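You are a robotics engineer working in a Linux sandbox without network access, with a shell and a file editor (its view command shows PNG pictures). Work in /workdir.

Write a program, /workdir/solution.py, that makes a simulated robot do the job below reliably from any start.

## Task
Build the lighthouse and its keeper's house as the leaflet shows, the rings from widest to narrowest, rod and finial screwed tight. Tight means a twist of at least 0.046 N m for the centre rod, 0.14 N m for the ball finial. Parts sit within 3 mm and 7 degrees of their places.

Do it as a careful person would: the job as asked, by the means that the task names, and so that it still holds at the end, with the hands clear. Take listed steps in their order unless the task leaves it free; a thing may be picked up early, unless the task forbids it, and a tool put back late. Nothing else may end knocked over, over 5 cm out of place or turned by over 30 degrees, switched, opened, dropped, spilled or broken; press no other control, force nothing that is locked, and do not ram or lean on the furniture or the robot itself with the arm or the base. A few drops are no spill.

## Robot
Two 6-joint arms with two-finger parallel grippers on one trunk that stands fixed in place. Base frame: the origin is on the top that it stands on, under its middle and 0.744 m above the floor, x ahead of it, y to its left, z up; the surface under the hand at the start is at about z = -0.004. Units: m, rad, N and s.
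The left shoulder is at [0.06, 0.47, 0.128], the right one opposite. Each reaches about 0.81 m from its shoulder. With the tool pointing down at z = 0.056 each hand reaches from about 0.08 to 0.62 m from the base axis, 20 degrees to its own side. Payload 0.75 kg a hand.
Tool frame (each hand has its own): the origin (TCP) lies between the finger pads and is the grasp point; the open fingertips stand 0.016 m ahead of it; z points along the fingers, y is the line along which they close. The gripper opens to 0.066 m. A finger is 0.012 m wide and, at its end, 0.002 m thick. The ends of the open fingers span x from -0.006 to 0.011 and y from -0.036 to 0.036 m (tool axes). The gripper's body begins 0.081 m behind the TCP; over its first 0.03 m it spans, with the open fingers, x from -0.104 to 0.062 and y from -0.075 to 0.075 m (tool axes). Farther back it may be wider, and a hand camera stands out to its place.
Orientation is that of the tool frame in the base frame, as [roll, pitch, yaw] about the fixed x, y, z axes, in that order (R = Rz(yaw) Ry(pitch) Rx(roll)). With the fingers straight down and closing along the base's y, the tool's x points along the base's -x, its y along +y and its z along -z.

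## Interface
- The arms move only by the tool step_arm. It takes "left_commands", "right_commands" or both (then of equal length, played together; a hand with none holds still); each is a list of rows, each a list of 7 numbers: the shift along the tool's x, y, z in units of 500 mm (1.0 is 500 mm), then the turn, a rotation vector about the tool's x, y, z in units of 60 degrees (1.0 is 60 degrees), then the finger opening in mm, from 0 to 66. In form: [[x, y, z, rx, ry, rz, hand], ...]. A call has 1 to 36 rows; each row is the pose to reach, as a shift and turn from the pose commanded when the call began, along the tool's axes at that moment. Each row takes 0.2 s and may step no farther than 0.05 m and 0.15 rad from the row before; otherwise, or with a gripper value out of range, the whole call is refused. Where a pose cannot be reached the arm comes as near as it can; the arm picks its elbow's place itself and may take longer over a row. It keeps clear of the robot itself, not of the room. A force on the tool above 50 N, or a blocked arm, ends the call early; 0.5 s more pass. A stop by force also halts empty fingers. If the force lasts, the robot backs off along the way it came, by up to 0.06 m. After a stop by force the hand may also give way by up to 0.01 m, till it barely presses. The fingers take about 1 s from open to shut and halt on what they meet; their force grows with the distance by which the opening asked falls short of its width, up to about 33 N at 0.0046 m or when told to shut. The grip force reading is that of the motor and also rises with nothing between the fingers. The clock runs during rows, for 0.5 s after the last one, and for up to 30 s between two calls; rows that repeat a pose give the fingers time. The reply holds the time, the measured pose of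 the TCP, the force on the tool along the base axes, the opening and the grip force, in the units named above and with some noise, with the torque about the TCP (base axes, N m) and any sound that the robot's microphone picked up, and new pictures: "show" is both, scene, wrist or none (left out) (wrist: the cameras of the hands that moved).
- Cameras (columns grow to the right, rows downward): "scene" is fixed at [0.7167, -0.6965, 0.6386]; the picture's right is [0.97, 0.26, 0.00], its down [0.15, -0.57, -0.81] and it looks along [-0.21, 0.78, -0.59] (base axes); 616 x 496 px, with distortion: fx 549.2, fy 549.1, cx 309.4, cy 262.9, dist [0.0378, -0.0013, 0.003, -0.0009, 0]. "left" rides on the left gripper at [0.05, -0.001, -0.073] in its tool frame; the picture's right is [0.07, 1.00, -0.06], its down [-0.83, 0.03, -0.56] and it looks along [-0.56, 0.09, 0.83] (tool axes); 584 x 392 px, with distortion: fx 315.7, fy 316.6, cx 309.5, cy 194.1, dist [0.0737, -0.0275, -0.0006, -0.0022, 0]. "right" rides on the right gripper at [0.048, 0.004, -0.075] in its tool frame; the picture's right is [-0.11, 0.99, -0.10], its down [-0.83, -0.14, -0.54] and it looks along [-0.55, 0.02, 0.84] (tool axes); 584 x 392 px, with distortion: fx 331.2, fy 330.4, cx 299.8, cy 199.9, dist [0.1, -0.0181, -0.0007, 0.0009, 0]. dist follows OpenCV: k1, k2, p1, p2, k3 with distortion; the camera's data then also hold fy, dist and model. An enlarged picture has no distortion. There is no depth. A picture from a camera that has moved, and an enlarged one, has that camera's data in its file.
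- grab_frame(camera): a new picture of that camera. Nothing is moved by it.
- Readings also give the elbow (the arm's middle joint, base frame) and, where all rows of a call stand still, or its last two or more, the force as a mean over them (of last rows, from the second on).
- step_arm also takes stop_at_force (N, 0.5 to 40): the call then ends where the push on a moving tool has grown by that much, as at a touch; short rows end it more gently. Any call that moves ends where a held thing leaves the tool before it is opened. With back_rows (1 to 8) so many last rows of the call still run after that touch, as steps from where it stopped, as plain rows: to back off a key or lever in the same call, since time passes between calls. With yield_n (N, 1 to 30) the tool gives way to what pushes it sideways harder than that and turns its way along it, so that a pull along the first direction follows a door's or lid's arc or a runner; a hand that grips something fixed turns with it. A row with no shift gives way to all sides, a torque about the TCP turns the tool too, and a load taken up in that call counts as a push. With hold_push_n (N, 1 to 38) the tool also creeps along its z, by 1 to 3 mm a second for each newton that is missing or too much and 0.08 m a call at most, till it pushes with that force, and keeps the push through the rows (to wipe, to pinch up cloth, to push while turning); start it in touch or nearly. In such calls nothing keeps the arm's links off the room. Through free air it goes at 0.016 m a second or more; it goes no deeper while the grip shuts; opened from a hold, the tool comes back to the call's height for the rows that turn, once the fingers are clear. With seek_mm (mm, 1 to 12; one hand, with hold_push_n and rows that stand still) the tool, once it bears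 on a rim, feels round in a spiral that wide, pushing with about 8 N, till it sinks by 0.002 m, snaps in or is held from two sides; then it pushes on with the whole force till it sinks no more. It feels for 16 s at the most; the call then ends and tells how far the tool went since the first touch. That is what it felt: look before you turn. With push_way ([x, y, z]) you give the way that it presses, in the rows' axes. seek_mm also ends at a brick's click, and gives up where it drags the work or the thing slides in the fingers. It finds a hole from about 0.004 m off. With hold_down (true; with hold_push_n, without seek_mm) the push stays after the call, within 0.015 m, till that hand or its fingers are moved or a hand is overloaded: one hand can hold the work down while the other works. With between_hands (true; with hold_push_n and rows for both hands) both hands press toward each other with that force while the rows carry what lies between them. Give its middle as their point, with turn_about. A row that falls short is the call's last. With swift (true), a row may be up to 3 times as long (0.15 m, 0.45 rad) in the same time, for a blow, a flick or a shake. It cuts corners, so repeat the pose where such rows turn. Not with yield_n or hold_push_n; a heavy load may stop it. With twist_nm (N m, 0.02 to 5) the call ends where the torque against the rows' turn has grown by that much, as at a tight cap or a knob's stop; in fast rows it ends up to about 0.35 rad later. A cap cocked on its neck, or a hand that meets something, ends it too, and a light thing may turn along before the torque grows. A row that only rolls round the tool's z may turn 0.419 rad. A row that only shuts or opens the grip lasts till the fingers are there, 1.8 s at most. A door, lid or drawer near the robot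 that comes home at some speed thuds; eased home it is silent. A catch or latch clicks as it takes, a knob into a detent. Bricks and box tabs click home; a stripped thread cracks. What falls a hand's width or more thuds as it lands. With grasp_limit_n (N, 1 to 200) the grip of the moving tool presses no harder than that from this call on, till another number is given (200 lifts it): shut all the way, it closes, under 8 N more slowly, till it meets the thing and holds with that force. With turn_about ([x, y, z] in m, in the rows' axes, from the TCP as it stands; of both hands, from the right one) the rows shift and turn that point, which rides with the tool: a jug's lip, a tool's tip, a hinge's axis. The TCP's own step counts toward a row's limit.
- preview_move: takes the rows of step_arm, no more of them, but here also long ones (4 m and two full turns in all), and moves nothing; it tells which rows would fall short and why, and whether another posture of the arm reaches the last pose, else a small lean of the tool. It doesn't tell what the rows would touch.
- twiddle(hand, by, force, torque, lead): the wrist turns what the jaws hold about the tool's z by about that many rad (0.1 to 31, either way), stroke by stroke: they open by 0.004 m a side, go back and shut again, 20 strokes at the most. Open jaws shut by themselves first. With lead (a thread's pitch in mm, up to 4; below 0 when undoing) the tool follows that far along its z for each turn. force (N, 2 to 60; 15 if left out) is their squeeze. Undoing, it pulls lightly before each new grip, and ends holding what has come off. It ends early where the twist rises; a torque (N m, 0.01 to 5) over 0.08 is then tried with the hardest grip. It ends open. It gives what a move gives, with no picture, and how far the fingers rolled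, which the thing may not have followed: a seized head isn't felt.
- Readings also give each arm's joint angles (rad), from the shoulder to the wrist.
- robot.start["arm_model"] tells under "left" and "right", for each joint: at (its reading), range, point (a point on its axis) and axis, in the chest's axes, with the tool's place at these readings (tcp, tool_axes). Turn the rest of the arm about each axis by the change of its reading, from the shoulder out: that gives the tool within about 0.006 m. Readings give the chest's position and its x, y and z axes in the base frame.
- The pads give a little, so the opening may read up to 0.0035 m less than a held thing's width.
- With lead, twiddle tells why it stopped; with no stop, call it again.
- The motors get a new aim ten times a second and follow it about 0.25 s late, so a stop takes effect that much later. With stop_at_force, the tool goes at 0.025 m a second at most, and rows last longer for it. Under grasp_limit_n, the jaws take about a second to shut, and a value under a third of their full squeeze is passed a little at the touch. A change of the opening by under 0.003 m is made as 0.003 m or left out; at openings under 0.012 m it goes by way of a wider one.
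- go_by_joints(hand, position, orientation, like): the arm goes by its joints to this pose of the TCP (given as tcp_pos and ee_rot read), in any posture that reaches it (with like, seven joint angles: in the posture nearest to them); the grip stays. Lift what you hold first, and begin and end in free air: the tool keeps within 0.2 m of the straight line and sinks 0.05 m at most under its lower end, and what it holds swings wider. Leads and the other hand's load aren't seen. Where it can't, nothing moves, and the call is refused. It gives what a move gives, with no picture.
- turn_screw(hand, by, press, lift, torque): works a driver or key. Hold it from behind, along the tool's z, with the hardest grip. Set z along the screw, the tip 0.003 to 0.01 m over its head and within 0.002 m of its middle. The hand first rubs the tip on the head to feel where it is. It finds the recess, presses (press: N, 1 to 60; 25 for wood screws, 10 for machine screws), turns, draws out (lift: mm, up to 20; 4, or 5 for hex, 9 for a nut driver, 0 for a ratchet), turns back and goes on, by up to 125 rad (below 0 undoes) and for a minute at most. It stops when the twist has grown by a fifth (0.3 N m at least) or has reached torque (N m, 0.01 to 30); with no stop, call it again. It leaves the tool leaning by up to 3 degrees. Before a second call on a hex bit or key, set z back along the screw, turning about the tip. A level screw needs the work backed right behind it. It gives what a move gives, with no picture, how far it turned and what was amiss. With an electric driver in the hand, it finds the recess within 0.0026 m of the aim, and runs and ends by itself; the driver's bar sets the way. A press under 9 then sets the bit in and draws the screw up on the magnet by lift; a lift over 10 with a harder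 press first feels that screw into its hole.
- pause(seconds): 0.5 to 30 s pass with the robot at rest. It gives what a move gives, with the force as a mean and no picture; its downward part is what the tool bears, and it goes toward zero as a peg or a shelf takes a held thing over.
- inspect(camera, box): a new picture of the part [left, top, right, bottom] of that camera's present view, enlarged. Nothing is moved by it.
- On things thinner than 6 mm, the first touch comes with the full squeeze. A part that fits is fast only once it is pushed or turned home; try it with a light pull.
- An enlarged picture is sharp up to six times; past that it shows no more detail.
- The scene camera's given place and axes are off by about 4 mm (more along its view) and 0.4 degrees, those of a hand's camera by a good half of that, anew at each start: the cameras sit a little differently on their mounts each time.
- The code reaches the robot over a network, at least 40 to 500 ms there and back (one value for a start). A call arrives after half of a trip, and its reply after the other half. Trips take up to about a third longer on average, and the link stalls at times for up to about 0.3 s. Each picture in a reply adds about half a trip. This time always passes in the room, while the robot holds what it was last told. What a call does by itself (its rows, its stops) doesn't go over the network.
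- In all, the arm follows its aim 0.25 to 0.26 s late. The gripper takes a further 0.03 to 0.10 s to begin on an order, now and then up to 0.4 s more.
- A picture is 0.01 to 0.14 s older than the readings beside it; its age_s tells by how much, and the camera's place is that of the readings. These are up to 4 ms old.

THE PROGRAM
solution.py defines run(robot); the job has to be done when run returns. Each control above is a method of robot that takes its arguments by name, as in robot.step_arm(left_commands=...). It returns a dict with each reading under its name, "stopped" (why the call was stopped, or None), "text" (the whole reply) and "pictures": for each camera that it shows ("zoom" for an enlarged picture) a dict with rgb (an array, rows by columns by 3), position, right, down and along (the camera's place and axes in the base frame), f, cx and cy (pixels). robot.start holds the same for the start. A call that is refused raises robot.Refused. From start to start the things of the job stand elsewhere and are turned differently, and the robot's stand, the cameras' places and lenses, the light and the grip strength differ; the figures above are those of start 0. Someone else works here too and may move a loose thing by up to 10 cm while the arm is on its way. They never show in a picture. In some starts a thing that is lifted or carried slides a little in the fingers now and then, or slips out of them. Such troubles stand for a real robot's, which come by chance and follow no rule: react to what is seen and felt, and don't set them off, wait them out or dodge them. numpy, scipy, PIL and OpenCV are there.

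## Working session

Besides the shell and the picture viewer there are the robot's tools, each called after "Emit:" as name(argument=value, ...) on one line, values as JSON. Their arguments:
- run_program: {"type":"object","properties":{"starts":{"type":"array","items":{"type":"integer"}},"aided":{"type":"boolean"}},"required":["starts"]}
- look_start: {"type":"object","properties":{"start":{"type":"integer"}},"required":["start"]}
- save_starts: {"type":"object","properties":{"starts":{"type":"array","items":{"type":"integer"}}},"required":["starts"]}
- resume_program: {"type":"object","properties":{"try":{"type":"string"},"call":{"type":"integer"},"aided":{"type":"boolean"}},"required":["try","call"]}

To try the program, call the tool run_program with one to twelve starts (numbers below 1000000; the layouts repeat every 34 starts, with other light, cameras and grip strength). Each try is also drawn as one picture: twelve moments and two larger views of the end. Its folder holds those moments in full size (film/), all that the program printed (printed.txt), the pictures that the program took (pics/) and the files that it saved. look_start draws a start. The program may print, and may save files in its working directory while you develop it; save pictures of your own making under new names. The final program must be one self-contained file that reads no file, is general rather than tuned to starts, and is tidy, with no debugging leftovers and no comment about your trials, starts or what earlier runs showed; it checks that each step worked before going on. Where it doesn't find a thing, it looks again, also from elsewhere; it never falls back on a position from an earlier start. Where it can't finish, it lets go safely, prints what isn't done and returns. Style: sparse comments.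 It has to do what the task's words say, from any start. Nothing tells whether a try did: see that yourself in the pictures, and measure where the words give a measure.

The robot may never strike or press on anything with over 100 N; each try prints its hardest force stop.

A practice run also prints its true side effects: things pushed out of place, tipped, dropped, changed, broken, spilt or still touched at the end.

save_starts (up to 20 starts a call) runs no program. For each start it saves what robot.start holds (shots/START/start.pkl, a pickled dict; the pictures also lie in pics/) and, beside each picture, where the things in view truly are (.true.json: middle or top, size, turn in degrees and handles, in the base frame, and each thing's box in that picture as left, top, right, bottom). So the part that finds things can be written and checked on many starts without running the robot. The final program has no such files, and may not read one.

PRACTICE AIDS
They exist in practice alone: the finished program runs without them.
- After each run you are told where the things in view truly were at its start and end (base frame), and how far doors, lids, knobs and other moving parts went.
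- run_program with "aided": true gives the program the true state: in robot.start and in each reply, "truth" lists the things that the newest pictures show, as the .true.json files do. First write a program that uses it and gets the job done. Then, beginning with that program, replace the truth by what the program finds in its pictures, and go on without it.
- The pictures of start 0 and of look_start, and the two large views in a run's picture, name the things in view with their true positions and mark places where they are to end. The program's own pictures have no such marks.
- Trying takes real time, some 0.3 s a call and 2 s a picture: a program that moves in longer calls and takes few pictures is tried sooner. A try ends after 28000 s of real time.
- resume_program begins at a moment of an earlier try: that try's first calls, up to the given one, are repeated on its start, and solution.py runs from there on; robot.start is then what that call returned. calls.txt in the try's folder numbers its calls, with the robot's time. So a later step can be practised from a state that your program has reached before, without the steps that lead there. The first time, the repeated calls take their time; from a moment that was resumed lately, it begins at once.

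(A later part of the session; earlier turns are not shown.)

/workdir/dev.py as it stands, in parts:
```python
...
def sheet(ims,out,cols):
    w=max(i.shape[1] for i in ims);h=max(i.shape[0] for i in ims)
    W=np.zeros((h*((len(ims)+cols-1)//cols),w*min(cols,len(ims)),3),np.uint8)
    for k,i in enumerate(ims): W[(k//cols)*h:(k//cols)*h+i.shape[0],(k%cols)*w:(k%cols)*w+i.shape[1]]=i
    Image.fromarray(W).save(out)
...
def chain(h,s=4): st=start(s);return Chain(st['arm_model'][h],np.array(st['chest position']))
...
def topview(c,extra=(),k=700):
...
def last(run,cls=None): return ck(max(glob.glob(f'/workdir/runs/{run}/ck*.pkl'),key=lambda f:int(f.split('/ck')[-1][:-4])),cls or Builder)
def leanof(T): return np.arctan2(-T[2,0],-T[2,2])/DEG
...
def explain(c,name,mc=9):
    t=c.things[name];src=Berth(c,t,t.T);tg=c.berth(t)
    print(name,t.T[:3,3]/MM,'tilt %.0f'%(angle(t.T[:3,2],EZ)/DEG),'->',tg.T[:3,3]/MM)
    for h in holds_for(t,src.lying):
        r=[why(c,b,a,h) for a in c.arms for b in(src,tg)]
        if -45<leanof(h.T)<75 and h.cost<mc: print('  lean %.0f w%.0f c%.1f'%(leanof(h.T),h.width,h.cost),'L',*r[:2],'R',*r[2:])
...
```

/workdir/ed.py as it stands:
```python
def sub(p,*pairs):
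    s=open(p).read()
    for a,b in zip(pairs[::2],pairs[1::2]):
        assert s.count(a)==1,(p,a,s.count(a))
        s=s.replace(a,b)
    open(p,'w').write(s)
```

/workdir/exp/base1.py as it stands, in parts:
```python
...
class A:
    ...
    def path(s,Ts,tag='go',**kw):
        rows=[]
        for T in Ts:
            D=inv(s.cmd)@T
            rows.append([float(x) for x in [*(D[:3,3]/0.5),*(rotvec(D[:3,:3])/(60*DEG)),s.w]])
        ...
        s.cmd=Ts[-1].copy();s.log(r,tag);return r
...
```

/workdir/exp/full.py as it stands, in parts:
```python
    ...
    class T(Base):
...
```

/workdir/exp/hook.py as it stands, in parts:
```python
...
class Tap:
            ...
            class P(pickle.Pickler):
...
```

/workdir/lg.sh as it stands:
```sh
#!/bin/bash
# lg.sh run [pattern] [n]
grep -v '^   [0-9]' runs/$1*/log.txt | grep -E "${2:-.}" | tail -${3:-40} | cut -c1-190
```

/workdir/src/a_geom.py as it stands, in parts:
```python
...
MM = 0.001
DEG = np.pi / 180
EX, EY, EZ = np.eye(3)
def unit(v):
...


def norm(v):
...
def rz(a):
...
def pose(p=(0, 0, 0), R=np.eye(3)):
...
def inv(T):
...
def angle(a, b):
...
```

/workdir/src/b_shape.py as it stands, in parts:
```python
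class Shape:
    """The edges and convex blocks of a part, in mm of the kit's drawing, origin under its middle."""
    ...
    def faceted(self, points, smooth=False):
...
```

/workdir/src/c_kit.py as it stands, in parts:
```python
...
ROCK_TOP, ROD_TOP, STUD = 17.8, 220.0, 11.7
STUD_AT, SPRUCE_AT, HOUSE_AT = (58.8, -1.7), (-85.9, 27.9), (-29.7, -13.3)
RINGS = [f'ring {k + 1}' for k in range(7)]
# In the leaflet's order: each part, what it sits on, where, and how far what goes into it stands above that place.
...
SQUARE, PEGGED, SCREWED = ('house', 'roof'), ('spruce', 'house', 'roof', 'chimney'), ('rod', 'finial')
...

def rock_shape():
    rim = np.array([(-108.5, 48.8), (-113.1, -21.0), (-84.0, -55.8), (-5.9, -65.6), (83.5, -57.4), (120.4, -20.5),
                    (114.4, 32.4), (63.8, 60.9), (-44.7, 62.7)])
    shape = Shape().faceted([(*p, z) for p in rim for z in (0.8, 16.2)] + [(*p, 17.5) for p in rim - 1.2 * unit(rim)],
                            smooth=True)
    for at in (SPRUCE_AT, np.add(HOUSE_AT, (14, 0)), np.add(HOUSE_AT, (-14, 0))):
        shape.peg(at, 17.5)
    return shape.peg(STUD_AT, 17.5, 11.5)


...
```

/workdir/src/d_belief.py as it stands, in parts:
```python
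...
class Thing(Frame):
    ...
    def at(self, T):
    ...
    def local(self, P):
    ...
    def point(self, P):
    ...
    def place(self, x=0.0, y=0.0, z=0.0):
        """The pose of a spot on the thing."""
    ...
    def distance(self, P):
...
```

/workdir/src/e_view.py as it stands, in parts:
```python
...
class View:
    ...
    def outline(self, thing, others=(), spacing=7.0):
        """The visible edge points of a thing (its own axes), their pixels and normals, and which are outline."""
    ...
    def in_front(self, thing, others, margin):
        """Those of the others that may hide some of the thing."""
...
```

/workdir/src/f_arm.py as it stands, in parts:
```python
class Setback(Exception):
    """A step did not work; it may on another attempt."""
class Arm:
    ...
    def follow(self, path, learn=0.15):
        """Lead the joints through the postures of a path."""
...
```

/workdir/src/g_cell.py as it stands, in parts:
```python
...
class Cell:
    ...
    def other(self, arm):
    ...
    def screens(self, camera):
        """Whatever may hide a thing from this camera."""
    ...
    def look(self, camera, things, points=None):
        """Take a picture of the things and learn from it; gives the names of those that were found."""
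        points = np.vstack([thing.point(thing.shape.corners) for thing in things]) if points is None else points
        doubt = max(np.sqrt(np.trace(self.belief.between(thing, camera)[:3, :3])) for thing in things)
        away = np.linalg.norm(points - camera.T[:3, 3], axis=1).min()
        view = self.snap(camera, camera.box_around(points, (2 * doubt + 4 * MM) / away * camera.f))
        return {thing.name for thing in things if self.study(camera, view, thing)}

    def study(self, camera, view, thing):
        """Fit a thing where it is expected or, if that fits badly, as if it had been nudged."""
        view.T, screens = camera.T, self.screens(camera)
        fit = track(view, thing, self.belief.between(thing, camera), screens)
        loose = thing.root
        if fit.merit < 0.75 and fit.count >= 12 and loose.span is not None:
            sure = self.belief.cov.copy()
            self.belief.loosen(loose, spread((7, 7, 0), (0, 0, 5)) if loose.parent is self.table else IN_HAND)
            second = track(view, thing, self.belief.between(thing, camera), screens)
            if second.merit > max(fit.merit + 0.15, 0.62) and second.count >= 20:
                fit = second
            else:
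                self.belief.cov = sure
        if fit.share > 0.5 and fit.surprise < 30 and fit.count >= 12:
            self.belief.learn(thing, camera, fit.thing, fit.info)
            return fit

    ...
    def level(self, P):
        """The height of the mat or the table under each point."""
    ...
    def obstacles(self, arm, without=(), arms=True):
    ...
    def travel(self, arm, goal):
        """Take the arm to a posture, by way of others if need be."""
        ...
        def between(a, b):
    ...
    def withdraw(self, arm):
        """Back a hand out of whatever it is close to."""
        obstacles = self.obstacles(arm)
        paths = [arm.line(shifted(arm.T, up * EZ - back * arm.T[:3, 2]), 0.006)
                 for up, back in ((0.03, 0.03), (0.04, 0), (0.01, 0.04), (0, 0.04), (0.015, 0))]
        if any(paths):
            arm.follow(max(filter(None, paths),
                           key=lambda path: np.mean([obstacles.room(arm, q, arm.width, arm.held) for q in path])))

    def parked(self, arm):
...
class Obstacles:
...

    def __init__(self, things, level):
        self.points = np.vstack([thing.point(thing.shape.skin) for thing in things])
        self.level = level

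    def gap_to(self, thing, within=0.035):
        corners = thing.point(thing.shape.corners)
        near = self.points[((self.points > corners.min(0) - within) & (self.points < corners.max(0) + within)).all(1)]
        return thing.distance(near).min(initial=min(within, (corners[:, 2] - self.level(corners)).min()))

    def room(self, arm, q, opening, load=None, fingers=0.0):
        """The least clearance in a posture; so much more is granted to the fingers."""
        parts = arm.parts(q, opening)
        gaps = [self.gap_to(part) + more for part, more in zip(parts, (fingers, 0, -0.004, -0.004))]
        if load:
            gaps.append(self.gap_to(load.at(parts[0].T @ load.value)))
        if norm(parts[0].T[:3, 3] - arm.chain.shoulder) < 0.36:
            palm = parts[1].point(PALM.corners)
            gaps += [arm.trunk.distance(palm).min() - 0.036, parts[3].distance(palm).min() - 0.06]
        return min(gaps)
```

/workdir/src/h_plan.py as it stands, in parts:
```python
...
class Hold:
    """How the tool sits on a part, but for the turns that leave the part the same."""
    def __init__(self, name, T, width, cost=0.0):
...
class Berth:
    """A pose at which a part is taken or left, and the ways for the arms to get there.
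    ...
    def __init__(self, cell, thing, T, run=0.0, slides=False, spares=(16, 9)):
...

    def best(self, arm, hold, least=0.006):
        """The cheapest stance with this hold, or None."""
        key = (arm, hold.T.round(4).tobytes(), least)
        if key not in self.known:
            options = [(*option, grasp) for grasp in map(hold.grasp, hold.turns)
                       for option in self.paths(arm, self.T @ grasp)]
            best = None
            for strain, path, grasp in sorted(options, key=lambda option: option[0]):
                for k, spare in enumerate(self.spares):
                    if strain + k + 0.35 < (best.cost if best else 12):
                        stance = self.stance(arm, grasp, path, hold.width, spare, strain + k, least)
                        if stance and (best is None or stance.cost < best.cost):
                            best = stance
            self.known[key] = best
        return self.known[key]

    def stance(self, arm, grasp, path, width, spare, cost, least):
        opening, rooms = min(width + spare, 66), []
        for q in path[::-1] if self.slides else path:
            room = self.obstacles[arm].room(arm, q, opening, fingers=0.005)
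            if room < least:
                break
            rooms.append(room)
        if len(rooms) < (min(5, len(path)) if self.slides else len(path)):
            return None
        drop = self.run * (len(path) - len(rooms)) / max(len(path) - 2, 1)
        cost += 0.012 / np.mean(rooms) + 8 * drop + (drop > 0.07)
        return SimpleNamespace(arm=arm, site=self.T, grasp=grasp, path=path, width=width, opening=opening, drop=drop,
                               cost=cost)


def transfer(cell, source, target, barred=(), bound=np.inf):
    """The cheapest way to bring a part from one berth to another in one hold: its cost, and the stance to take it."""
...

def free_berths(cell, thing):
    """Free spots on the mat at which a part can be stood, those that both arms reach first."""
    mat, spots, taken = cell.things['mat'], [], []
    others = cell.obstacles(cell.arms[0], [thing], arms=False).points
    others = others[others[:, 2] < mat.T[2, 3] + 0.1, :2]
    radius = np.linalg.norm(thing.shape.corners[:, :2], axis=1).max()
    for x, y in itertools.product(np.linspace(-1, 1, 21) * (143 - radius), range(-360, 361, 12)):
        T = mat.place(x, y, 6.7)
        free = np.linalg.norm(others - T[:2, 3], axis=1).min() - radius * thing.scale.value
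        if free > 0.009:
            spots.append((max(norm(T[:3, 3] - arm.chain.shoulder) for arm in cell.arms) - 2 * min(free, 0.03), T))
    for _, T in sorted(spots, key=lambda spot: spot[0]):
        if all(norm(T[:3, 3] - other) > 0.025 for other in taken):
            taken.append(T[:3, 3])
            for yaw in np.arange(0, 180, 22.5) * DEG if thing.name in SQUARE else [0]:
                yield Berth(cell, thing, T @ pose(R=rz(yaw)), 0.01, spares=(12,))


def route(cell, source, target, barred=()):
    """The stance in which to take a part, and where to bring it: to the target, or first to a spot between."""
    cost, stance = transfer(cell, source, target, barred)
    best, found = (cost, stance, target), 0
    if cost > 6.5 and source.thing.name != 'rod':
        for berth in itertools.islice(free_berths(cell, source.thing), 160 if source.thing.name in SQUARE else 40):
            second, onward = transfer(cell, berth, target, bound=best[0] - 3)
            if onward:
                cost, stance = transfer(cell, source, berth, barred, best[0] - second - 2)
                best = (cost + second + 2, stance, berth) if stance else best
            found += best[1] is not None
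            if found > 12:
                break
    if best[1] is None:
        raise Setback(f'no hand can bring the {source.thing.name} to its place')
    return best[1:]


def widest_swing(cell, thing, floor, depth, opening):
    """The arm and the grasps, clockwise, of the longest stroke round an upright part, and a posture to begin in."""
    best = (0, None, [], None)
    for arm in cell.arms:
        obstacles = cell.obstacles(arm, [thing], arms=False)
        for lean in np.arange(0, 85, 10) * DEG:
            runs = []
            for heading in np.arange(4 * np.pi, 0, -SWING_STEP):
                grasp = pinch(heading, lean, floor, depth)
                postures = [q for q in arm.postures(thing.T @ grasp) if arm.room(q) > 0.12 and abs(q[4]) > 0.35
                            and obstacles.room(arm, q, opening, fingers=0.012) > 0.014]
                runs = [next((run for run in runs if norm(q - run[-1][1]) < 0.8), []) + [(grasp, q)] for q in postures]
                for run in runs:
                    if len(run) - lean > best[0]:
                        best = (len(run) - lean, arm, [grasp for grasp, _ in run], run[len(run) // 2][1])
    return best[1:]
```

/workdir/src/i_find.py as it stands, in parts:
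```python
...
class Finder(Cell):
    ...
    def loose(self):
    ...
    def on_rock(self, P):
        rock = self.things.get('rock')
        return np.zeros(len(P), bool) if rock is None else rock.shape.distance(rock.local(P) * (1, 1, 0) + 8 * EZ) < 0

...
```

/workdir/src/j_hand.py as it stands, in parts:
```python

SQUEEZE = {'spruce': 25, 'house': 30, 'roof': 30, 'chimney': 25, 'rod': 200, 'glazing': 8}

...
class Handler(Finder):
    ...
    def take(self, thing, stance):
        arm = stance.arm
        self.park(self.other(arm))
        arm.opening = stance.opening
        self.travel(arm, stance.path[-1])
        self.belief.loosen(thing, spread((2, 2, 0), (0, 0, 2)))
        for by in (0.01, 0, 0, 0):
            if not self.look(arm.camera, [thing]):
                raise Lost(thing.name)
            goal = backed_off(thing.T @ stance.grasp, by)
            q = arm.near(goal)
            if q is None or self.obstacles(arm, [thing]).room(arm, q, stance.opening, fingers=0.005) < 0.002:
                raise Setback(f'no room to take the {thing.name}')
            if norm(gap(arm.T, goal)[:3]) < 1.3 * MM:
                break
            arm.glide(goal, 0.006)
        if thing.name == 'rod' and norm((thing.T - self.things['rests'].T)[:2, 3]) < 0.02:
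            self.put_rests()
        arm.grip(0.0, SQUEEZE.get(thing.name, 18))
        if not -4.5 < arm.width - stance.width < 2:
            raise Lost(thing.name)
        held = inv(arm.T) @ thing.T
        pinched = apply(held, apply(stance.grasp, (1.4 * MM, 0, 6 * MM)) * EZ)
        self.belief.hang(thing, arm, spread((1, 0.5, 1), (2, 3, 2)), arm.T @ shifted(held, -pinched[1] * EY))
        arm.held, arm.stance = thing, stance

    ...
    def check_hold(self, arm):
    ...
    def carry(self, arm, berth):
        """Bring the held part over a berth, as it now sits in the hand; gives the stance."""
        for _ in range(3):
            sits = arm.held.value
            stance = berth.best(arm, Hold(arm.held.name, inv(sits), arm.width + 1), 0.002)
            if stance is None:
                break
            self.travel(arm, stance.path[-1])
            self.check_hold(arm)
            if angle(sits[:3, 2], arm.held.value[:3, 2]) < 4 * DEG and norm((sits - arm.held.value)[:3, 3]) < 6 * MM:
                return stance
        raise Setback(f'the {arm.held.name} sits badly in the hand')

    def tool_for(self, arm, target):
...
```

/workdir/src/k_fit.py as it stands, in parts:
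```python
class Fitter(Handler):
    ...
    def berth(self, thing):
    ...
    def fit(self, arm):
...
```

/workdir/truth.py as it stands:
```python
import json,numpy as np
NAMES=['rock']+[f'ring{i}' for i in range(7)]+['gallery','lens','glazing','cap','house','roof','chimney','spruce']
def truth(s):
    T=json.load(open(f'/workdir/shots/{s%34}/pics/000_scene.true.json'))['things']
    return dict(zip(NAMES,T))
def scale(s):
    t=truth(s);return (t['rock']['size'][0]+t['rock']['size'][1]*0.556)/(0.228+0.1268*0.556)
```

```bash
cd /workdir && ./lg.sh 026_start105 'stroke|SETB|STEP rod|sits' 42 | cut -c1-100; echo; ./lg.sh 026_start108 'stroke' 42 | awk 'NR%3==0' | cut -c1-100; cat > /tmp/a.py <<'E'
from dev import *
for r in ('026_start112','026_start113','026_start106'):
    c=last(r);t=c.truth
    print(r,{n:tuple(((np.array(t[n]['centre'])-t['ring 1']['centre'])/MM).round(1).tolist()) for n in('ring 4','ring 7','gallery','lens','glazing','cap')})
E
./py /tmp/a.py
```

```text
    83 sits [ 0.1 -0.1  0.2] tilt 0.5 rock [450.4 103.3] 113.4 
    142 sits [-0.4  0.3 -0.6] tilt 0.3 rock [451. 103.] 113.5 
    210 sits [-0.2  0.3 -0.4] tilt 0.1 rock [450.9 102.9] 113.1 
    249 sits [-0.2 -0.4 -0.2] tilt 0.2 rock [450.9 102.7] 113.4 
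#249 t425 r621 STEP rod
    287 sits [0.3 0.1 5.1] tilt 0.7 rock [450.9 103.8] 112.9 
    307 stroke [0.4 0.3 4.4] tilt 0.3 rock [451.6 104.5] 112.4 
    318 stroke [0.3 0.4 3.5] tilt 0.3 rock [452.6 105.7] 112.4 
    329 stroke [0.3 0.4 2.6] tilt 0.3 rock [455.2 108.1] 111.0 
    340 stroke [0.3 0.4 1.6] tilt 0.3 rock [456.  109.9] 111.0 
    351 stroke [0.3 0.4 0.7] tilt 0.4 rock [456.4 112. ] 111.0 
    362 stroke [ 0.3  0.4 -0.1] tilt 0.3 rock [458.3 114.3] 111.0 
    373 stroke [ 0.1  0.3 -0.6] tilt 0.3 rock [466.  113.6] 105.0 
    384 stroke [ 0.1  0.4 -0.7] tilt 0.3 rock [471.2 114.4] 102.1 
#395 t857 r1288 SETBACK lost sight of the rock < step screw stroke watch watch
#397 t865 r1292 STEP rod
    410 sits [-0.2  0.3 -0.5] tilt 0.5 rock [455.2 116.5] 74.5 

    334 stroke [0.3 0.3 5.1] tilt 0.7 rock [434.4 -36.7] 121.5 
    360 stroke [0.1 0.7 3. ] tilt 1.2 rock [447.2 -43.6] 123.7 
    385 stroke [0.1 0.8 1.3] tilt 1.3 rock [456.4 -51.1] 122.3 
    409 stroke [0.9 0.1 1.7] tilt 0.8 rock [455.5 -59. ] 121.6 
026_start112 {'ring 4': (1.0, -1.0, 70.0), 'ring 7': (0.0, -1.0, 141.0), 'gallery': (0.0, -1.0, 161.0), 'lens': (0.0, -1.0, 172.0), 'glazing': (0.0, -2.0, 173.0), 'cap': (0.0, -1.0, 196.0)}
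026_start113 {'ring 4': (0.0, -1.0, 67.0), 'ring 7': (0.0, 0.0, 135.0), 'gallery': (0.0, 0.0, 155.0), 'lens': (-1.0, 0.0, 166.0), 'glazing': (1.0, 0.0, 166.0), 'cap': (0.0, 0.0, 189.0)}
026_start106 {'ring 4': (-1.0, 0.0, 71.0), 'ring 7': (0.0, 0.0, 142.0), 'gallery': (-1.0, 0.0, 162.0), 'lens': (-1.0, 0.0, 174.0), 'glazing': (0.0, 1.0, 174.0), 'cap': (0.0, 1.0, 198.0)}
```

```bash
cd /workdir && cat > /tmp/e2.py <<'E'
from ed import sub
sub('src/g_cell.py',
"""        return {thing.name for thing in things if self.study(camera, view, thing)}

    def study(self, camera, view, thing):
""","""        screens, found = self.screens(camera), []
        for thing in sorted(things, key=lambda thing: -len(view.outline(thing, view.in_front(thing, screens, 0))[0])):
            if self.study(camera, view, thing, all(other.root is not thing.root for other in found)):
                found.append(thing)
        return {thing.name for thing in found}

    def study(self, camera, view, thing, unsure=True):
""",
"if fit.merit < 0.75 and fit.count >= 12 and loose.span is not None:","if unsure and fit.merit < 0.75 and fit.count >= 12 and loose.span is not None:",
"""        if any(paths):
            arm.follow(max(filter(None, paths),
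                           key=lambda path: np.mean([obstacles.room(arm, q, arm.width, arm.held) for q in path])))
""","""        paths = list(filter(None, paths)) or [[arm.q - (0, by, -by, 0, 0, 0) for by in np.linspace(0.02, 0.16, 8)]]
        arm.follow(max(paths, key=lambda path: np.mean([obstacles.room(arm, q, arm.width, arm.held) for q in path])))
""",
"""    def gap_to(self, thing, within=0.035):
        corners = thing.point(thing.shape.corners)
        near = self.points[((self.points > corners.min(0) - within) & (self.points < corners.max(0) + within)).all(1)]
        return thing.distance(near).min(initial=min(within, (corners[:, 2] - self.level(corners)).min()))
""","""    def gap_to(self, thing, sunk=0.0):
        corners = thing.point(thing.shape.corners)
        low, high = corners.min(0) - self.within, corners.max(0) + self.within
        near = self.points[((self.points > low) & (self.points < high)).all(1)]
        return thing.distance(near).min(initial=min(self.within, (corners[:, 2] - self.level(corners)).min() + sunk))
""",
"""    def __init__(self, things, level):
        self.points = np.vstack([thing.point(thing.shape.skin) for thing in things])
        self.level = level
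""","""    def __init__(self, things, level, within=0.035):
        self.points = np.vstack([thing.point(thing.shape.skin) for thing in things])
        self.level, self.within = level, within
""",
"gaps = [self.gap_to(part) + more for","gaps = [self.gap_to(part, more) + more for")
sub('src/h_plan.py',
"""    def best(self, arm, hold, least=0.006):""","""    def best(self, arm, hold):""",
"hold.T.round(4).tobytes(), least)","hold.T.round(4).tobytes())",
"strain + k, least)","strain + k)",
"""    def stance(self, arm, grasp, path, width, spare, cost, least):
        opening, rooms = min(width + spare, 66), []
        for q in path[::-1] if self.slides else path:
            room = self.obstacles[arm].room(arm, q, opening, fingers=0.005)
            if room < least:
                break
            rooms.append(room)
        if len(rooms) < (min(5, len(path)) if self.slides else len(path)):
            return None
        drop = self.run * (len(path) - len(rooms)) / max(len(path) - 2, 1)
        cost += 0.012 / np.mean(rooms) + 8 * drop + (drop > 0.07)
        return SimpleNamespace(arm=arm, site=self.T, grasp=grasp, path=path, width=width, opening=opening, drop=drop,
                               cost=cost)
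""","""    def stance(self, arm, grasp, path, width, spare, cost):
        opening, rooms = min(width + spare, 66), []
        for q in path[::-1] if self.slides else path:
            room = self.obstacles[arm].room(arm, q, opening, fingers=0.005)
            if room < 0.006 and self.slides and len(rooms) >= 5:
                break
            if room < 0.001:
                return None
            rooms.append(room)
        drop = self.run * (len(path) - len(rooms)) / max(len(path) - 2, 1)
        cost += 0.012 / np.mean(rooms) + 800 * max(0.006 - min(rooms), 0) + 8 * drop + (drop > 0.07)
        return SimpleNamespace(arm=arm, site=self.T, grasp=grasp, path=path, width=width, opening=opening, drop=drop,
                               room=min(rooms), cost=cost)
""")
sub('src/j_hand.py',
"""            if q is None or self.obstacles(arm, [thing]).room(arm, q, stance.opening, fingers=0.005) < 0.002:
""","""            least = min(stance.room, 0.006) - 0.004
            if q is None or self.obstacles(arm, [thing]).room(arm, q, stance.opening, fingers=0.005) < least:
""",
"'glazing': 8}","'glazing': 12}",
"""        for _ in range(3):
            sits = arm.held.value
            stance = berth.best(arm, Hold(arm.held.name, inv(sits), arm.width + 1), 0.002)
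            if stance is None:
                break
            self.travel(arm, stance.path[-1])
            self.check_hold(arm)
            if angle(sits[:3, 2], arm.held.value[:3, 2]) < 4 * DEG and norm((sits - arm.held.value)[:3, 3]) < 6 * MM:
                return stance
        raise Setback(f'the {arm.held.name} sits badly in the hand')
""","""        for _ in range(3):
            sits = arm.held.value
            stance = berth.best(arm, Hold(arm.held.name, inv(sits), arm.width + 1))
            if stance is None:
                raise Setback(f'the {arm.held.name} sits badly in the hand')
            self.travel(arm, stance.path[-1])
            self.check_hold(arm)
            if angle(sits[:3, 2], arm.held.value[:3, 2]) < 4 * DEG and norm((sits - arm.held.value)[:3, 3]) < 6 * MM:
                break
        return stance
""")
E
./py /tmp/e2.py; cat > /tmp/a.py <<'E'
from dev import *
for r,n in (('102','gallery'),('103','gallery'),('110','roof'),('111','roof')):
    c=last('026_start'+r);t=c.things[n];t0=time.time()
    try:
        st,b=route(c,Berth(c,t,t.T),c.berth(t));print(r,st.arm.side,leanof(st.grasp),st.cost,st.room,b.run,time.time()-t0)
    except Setback as e: print(r,e);explain(c,n)
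E
./py /tmp/a.py; ./lg.sh 026_start113 'SETB|STEP lens|pick' 14
```

```text
102 right 29.999999999999996 0.7320632384784898 0.009488366546479086 0.01 4.825685977935791
103 right 29.999999999999996 0.7576361725091408 0.009732864724439343 0.06472929621937816 0.3668355941772461
110 no hand can bring the roof to its place
roof [ 425.54 -304.24    0.78] tilt 0 -> [506.77  62.44  49.66]
  lean 30 w54 c0.0 L reach U-23(s1) R OK0.9 reach
  lean 42 w54 c0.1 L reach U-18(s1) R OK1.1 F-19(s1)
  lean 18 w54 c0.2 L reach U-23(s2) R OK0.7 reach
  lean 52 w54 c0.4 L reach U-21(s1) R OK1.0 F-19(s0)
  lean 58 w54 c0.5 L reach U-26(s0) R OK2.5 F-24(s0)
  lean 30 w54 c0.5 L reach U-22(s1) R OK0.8 reach
  lean 5 w54 c0.6 L reach reach R OK0.6 reach
  lean 42 w54 c0.6 L reach U-16(s1) R OK1.0 F-19(s1)
  lean -15 w54 c0.7 L reach U-20(s5) R OK0.6 reach
  lean 18 w54 c0.7 L reach U-24(s1) R OK0.6 reach
  lean -30 w54 c0.8 L reach U-22(s1) R OK0.7 reach
  lean 52 w54 c0.9 L reach U-19(s1) R OK0.9 F-19(s0)
  lean -42 w54 c1.0 L reach U-18(s1) R OK1.0 F-20(s1)
  lean 58 w54 c1.0 L reach U-24(s0) R OK0.9 F-24(s0)
  lean 70 w54 c1.1 L reach U-33(s0) R p-16(s0) F-30(s1)
  lean 5 w54 c1.1 L reach reach R OK0.5 reach
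  lean -15 w54 c1.2 L reach reach R OK0.6 reach
  lean -30 w54 c1.3 L reach U-22(s1) R OK0.7 reach
  lean -42 w54 c1.5 L reach U-16(s1) R OK0.9 F-20(s1)
  lean 70 w54 c1.6 L reach U-33(s0) R p-12(s0) F-31(s1)
  lean 30 w48 c2.5 L reach OK0.7 R OK0.7 reach
  lean 42 w48 c2.6 L reach OK0.8 R OK0.8 reach
  lean 18 w48 c2.7 L reach OK0.8 R OK0.7 reach
  lean 52 w48 c2.9 L reach OK1.0 R OK0.9 reach
  lean 58 w48 c3.0 L reach OK1.0 R OK4.3 reach
  lean 5 w48 c3.1 L reach reach R OK0.7 reach
  lean -15 w48 c3.2 L reach OK1.0 R OK0.6 reach
  lean -30 w48 c3.3 L reach OK0.8 R OK0.7 reach
  lean -42 w48 c3.5 L reach OK0.9 R OK0.7 reach
  lean 70 w48 c3.6 L reach p0(s0) R p-18(s0) reach
111 no hand can bring the roof to its place
roof [ 460.06 -380.53    1.29] tilt 0 -> [450.44 -52.01  50.84]
  lean 30 w56 c0.0 L reach OK1.1 R OK0.7 U-46(s0)
  lean 42 w56 c0.1 L reach OK0.9 R OK0.7 U-38(s0)
  lean 18 w56 c0.2 L reach reach R OK0.6 U-44(s0)
  lean 52 w56 c0.4 L reach OK3.1 R OK0.8 U-33(s0)
  lean 58 w56 c0.5 L reach OK4.7 R OK1.0 U-36(s0)
  lean 30 w56 c0.5 L reach OK1.2 R OK0.6 U-45(s0)
  lean 5 w56 c0.6 L reach reach R OK0.6 reach
  lean 42 w56 c0.6 L reach OK0.8 R OK0.7 U-38(s0)
  lean -15 w56 c0.7 L reach reach R OK0.6 U-43(s0)
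  lean 18 w56 c0.7 L reach reach R OK0.6 U-44(s0)
  lean -30 w56 c0.8 L reach OK1.1 R OK0.7 U-45(s0)
  lean 52 w56 c0.9 L reach OK2.1 R OK0.7 U-32(s0)
  lean -42 w56 c1.0 L reach OK1.9 R OK0.7 U-37(s0)
  lean 58 w56 c1.0 L reach OK3.1 R OK0.9 U-35(s0)
  lean 70 w56 c1.1 L reach f-1(s0) R p-21(s0) U-30(s0)
  lean 5 w56 c1.1 L reach reach R OK0.6 reach
  lean -15 w56 c1.2 L reach reach R OK0.5 U-43(s0)
  lean -30 w56 c1.3 L reach OK1.1 R OK0.6 U-45(s0)
  lean -42 w56 c1.5 L reach OK0.9 R OK0.6 U-37(s0)
  lean 70 w56 c1.6 L reach F0(s0) R p-17(s0) U-30(s0)
  lean 30 w50 c2.5 L reach OK0.9 R OK0.9 U-13(s0)
  lean 42 w50 c2.6 L reach OK0.8 R OK1.1 U-5(s0)
  lean 18 w50 c2.7 L reach reach R OK0.7 U-27(s0)
  lean 52 w50 c2.9 L reach OK0.8 R OK1.0 U-3(s0)
  lean 58 w50 c3.0 L reach OK0.9 R p-3(s0) U-3(s0)
  lean 5 w50 c3.1 L reach reach R OK0.6 U-44(s4)
  lean -15 w50 c3.2 L reach reach R OK0.6 U-28(s0)
  lean -30 w50 c3.3 L reach OK0.9 R OK0.7 U-12(s0)
  lean -42 w50 c3.5 L reach OK0.8 R OK1.2 U-5(s0)
  lean 70 w50 c3.6 L reach p1(s0) R p-24(s0) f-3(s0)
#1062 t1818 r2741 SETBACK lost sight of the rock < step fit thread watch watch
#1075 t1836 r2777 SETBACK the finial sits badly in the hand < step fit carry
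#1088 t1870 r2813 pick left lean -42 cost 0.8
#1098 t1891 r2830 SETBACK the finial sits badly in the hand < step fit carry
#1114 t1928 r2877 pick left lean 42 cost 0.8
#1125 t1956 r2895 SETBACK the finial sits badly in the hand < step fit carry
#1138 t1978 r2917 pick left lean 52 cost 0.9
#1160 t2022 r2959 SETBACK lost sight of the rock < step fit thread watch watch
#1183 t2066 r3017 SETBACK lost sight of the rock < step fit thread watch watch
#1200 t2104 r3068 SETBACK the finial sits badly in the hand < step fit carry
#1213 t2130 r3101 pick left lean -42 cost 0.8
#1225 t2153 r3122 SETBACK the finial sits badly in the hand < step fit carry
#1240 t2187 r3177 pick left lean 42 cost 0.8
#1253 t2216 r3202 SETBACK the finial sits badly in the hand < step fit carry
```

```bash
cd /workdir && cat > /tmp/a.py <<'E'
from dev import *
ims=[]
for r,n in (('110','roof'),('111','roof')):
    c=last('026_start'+r);t=c.things[n];src=Berth(c,t,t.T);tg=c.berth(t)
    B=list(itertools.islice(free_berths(c,t),400));o=[]
    for k,b in enumerate(B):
        c2,s2=transfer(c,b,tg);c1,s1=transfer(c,src,b) if s2 else (0,None)
        if s2: o.append((k,round(c1,1),round(c2,1)))
    print(r,len(B),[tuple(map(float,x)) for x in o[:30]], c.things['mat'].T[2,3]-c.table.T[2,3], angle(c.things['mat'].T[:3,2],EZ)/DEG, (B[0].T[2,3]-c.level(B[0].T[None,:3,3]))/MM)
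    ims.append(topview(c,[t.at(b.T) for b in B[:160:8]],600))
sheet(ims,'v/a.png',2)
E
./py /tmp/a.py
```

```text
110 336 [(120.0, inf, 3.9), (121.0, inf, 3.9), (122.0, inf, 4.0), (123.0, inf, 4.0), (124.0, inf, 3.9), (125.0, inf, 3.9), (126.0, inf, 4.1), (127.0, inf, 4.2), (128.0, inf, 3.9), (129.0, inf, 4.0), (130.0, inf, 4.5), (131.0, inf, 4.1), (132.0, inf, 4.0), (133.0, inf, 4.0), (134.0, inf, 4.1), (135.0, inf, 4.0), (152.0, inf, 4.0), (153.0, inf, 3.9), (154.0, inf, 3.9), (155.0, inf, 3.9), (156.0, inf, 3.9), (157.0, inf, 3.9), (158.0, inf, 4.2), (159.0, inf, 4.2), (160.0, inf, 4.3), (161.0, inf, 4.0), (162.0, inf, 3.9), (163.0, inf, 3.9), (164.0, inf, 3.9), (165.0, inf, 4.0)] -0.00040381770132249346 0.061630441123760725 [-0.24]
111 328 [(0.0, inf, 1.7), (1.0, inf, 2.0), (2.0, inf, 2.6), (3.0, inf, 2.6), (4.0, inf, 1.9), (5.0, inf, 1.8), (6.0, inf, 1.7), (7.0, inf, 1.7), (8.0, inf, 1.8), (9.0, inf, 2.1), (10.0, inf, 2.6), (11.0, inf, 2.7), (12.0, inf, 1.9), (13.0, inf, 1.8), (14.0, inf, 1.7), (15.0, inf, 1.7), (16.0, inf, 1.8), (17.0, inf, 1.8), (18.0, inf, 2.0), (19.0, inf, 2.0), (20.0, inf, 1.8), (21.0, inf, 1.8), (22.0, inf, 1.9), (23.0, inf, 1.8), (32.0, inf, 1.7), (33.0, inf, 1.9), (34.0, inf, 2.6), (35.0, inf, 2.6), (36.0, inf, 2.0), (37.0, inf, 1.7)] 9.880725688514273e-05 0.08301595778287321 [-0.07]
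```

View /workdir/v/a.png

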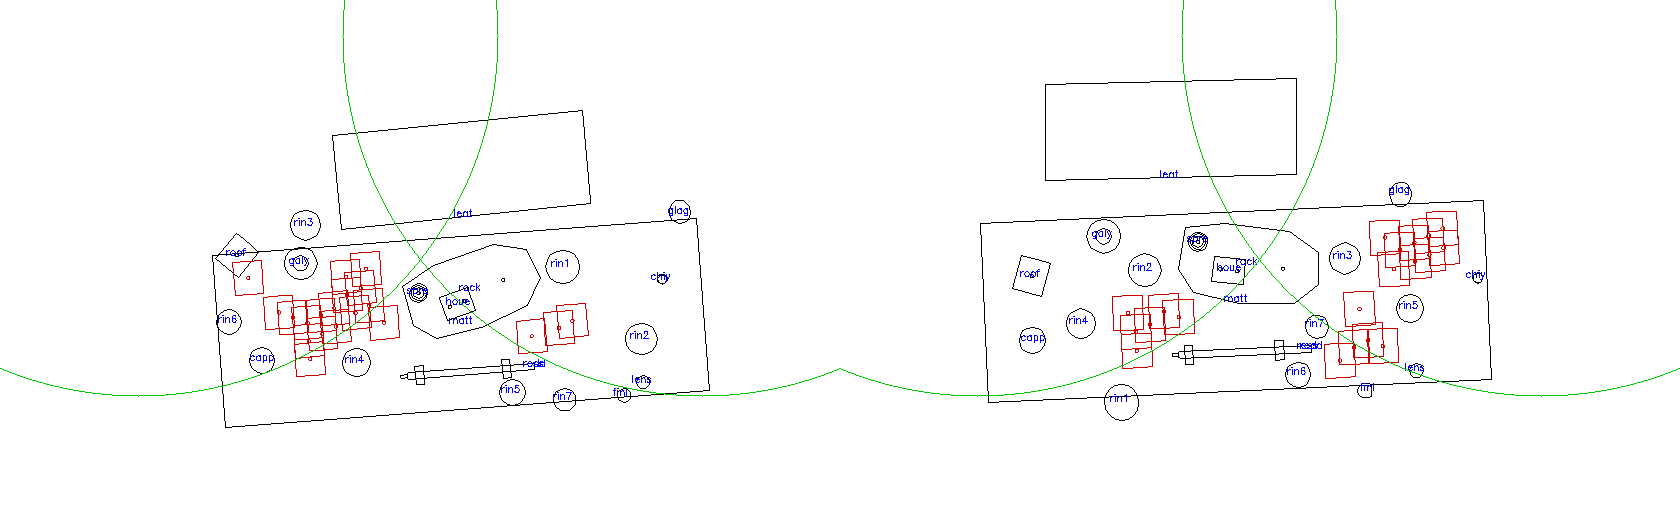

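```bash
cd /workdir && cat > /tmp/e3.py <<'E'
from ed import sub
s=open('src/h_plan.py').read()
a=s.index('def free_berths');b=s.index('def widest_swing')
s=s[:a]+'''def free_berths(cell, thing):
    """Free spots on the mat and the rock at which a part can be stood, those that both arms reach first."""
    mat, rock, spots, taken = cell.things['mat'], cell.things['rock'], [], []
    others = cell.obstacles(cell.arms[0], [thing], arms=False).points
    inset = min(thing.shape.corners[:, 0].max() + 2, 18)
    places = [mat.place(x, y, 6.7) for x in np.linspace(-1, 1, 27) * (149 - inset) for y in range(-360, 361, 10)]
    places = [T for T in places if not cell.on_rock(T[None, :3, 3])[0]]
    places += [rock.place(x, y, ROCK_TOP) for x, y in itertools.product(range(-110, 111, 5), range(-60, 61, 5))
               if rock_margin(np.array([[x, y, 0]]))[0] > inset]
    for T in places:
        near = others[(abs(others - T[:3, 3] - 0.052 * EZ) < (0.07, 0.07, 0.05)).all(1)]
        for yaw in np.arange(0, 180, 22.5) * DEG if thing.name in SQUARE else [0]:
            stood = thing.at(T @ pose(R=rz(yaw)))
            free = thing.shape.distance(stood.local(near) * (1, 1, 0) + 3 * EZ).min(initial=30) * MM
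            if free > 0.006:
                spots.append((max(norm(T[:3, 3] - arm.chain.shoulder) for arm in cell.arms) - 2 * free, stood.T))
    for _, T in sorted(spots, key=lambda spot: spot[0]):
        if all(norm((T - other)[:3, 3]) > 0.02 or norm(T - other) > 0.1 for other in taken):
            taken.append(T)
            yield Berth(cell, thing, T, 0.01, spares=(12,))


def route(cell, source, target, barred=()):
    """The stance in which to take a part, and where to bring it: to the target, or first to a spot between."""
    cost, stance = transfer(cell, source, target, barred)
    best, found = (cost, stance, target), 0
    if cost > 6.5 and source.thing.name != 'rod':
        for berth in free_berths(cell, source.thing):
            second, onward = transfer(cell, berth, target, bound=best[0] - 3)
            if onward:
                cost, stance = transfer(cell, source, berth, barred, best[0] - second - 2)
                best = (cost + second + 2, stance, berth) if stance else best
            found += best[1] is not None
            if found > (12 if best[0] < 10 else 100):
                break
    if best[1] is None:
        raise Setback(f'no hand can bring the {source.thing.name} to its place')
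    return best[1:]


'''+s[b:]
open('src/h_plan.py','w').write(s)
sub('src/c_kit.py',"""def rock_shape():
    rim = np.array([(-108.5, 48.8), (-113.1, -21.0), (-84.0, -55.8), (-5.9, -65.6), (83.5, -57.4), (120.4, -20.5),
                    (114.4, 32.4), (63.8, 60.9), (-44.7, 62.7)])
    shape = Shape().faceted([(*p, z) for p in rim for z in (0.8, 16.2)] + [(*p, 17.5) for p in rim - 1.2 * unit(rim)],
                            smooth=True)
""","""def rock_margin(P):
    \"\"\"How far inside the rock's rim each point lies, in the rock's axes.\"\"\"
    inward = unit(np.roll(ROCK_RIM, -1, 0) - ROCK_RIM)[:, ::-1] * (-1, 1)
    return ((P[:, None, :2] - ROCK_RIM) * inward).sum(2).min(1)


def rock_shape():
    shape = Shape().faceted([(*p, z) for p in ROCK_RIM for z in (0.8, 16.2)]
                            + [(*p, 17.5) for p in ROCK_RIM - 1.2 * unit(ROCK_RIM)], smooth=True)
""",
"RINGS = [f","""ROCK_RIM = np.array([(-108.5, 48.8), (-113.1, -21.0), (-84.0, -55.8), (-5.9, -65.6), (83.5, -57.4), (120.4, -20.5),
                     (114.4, 32.4), (63.8, 60.9), (-44.7, 62.7)])
RINGS = [f""")
sub('src/i_find.py',"else rock.shape.distance(rock.local(P) * (1, 1, 0) + 8 * EZ) < 0","else rock_margin(rock.local(P)) > 0")
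E
./py /tmp/e3.py; cat > /tmp/a.py <<'E'
from dev import *
for r,n in (('110','roof'),('111','roof')):
    c=last('026_start'+r);t=c.things[n];t0=time.time()
    try:
        st,b=route(c,Berth(c,t,t.T),c.berth(t));print(r,st.arm.side,leanof(st.grasp),st.cost,st.room,b.T[:3,3],time.time()-t0,transfer(c,Berth(c,t,t.T),b)[0],transfer(c,b,c.berth(t))[0])
    except Setback as e: print(r,e,time.time()-t0)
E
./py /tmp/a.py
```

```text
110 right 18.000000000000007 0.6509275019013289 0.01143327022047447 [ 0.42 -0.04  0.  ] 2.4510657787323 1.77639390052777 4.243756841509716
111 right 42.000000000000014 0.7460194667453541 0.012905056210957638 [ 0.38 -0.18  0.  ] 13.417930126190186 2.007077318776621 7.524277498879427
```

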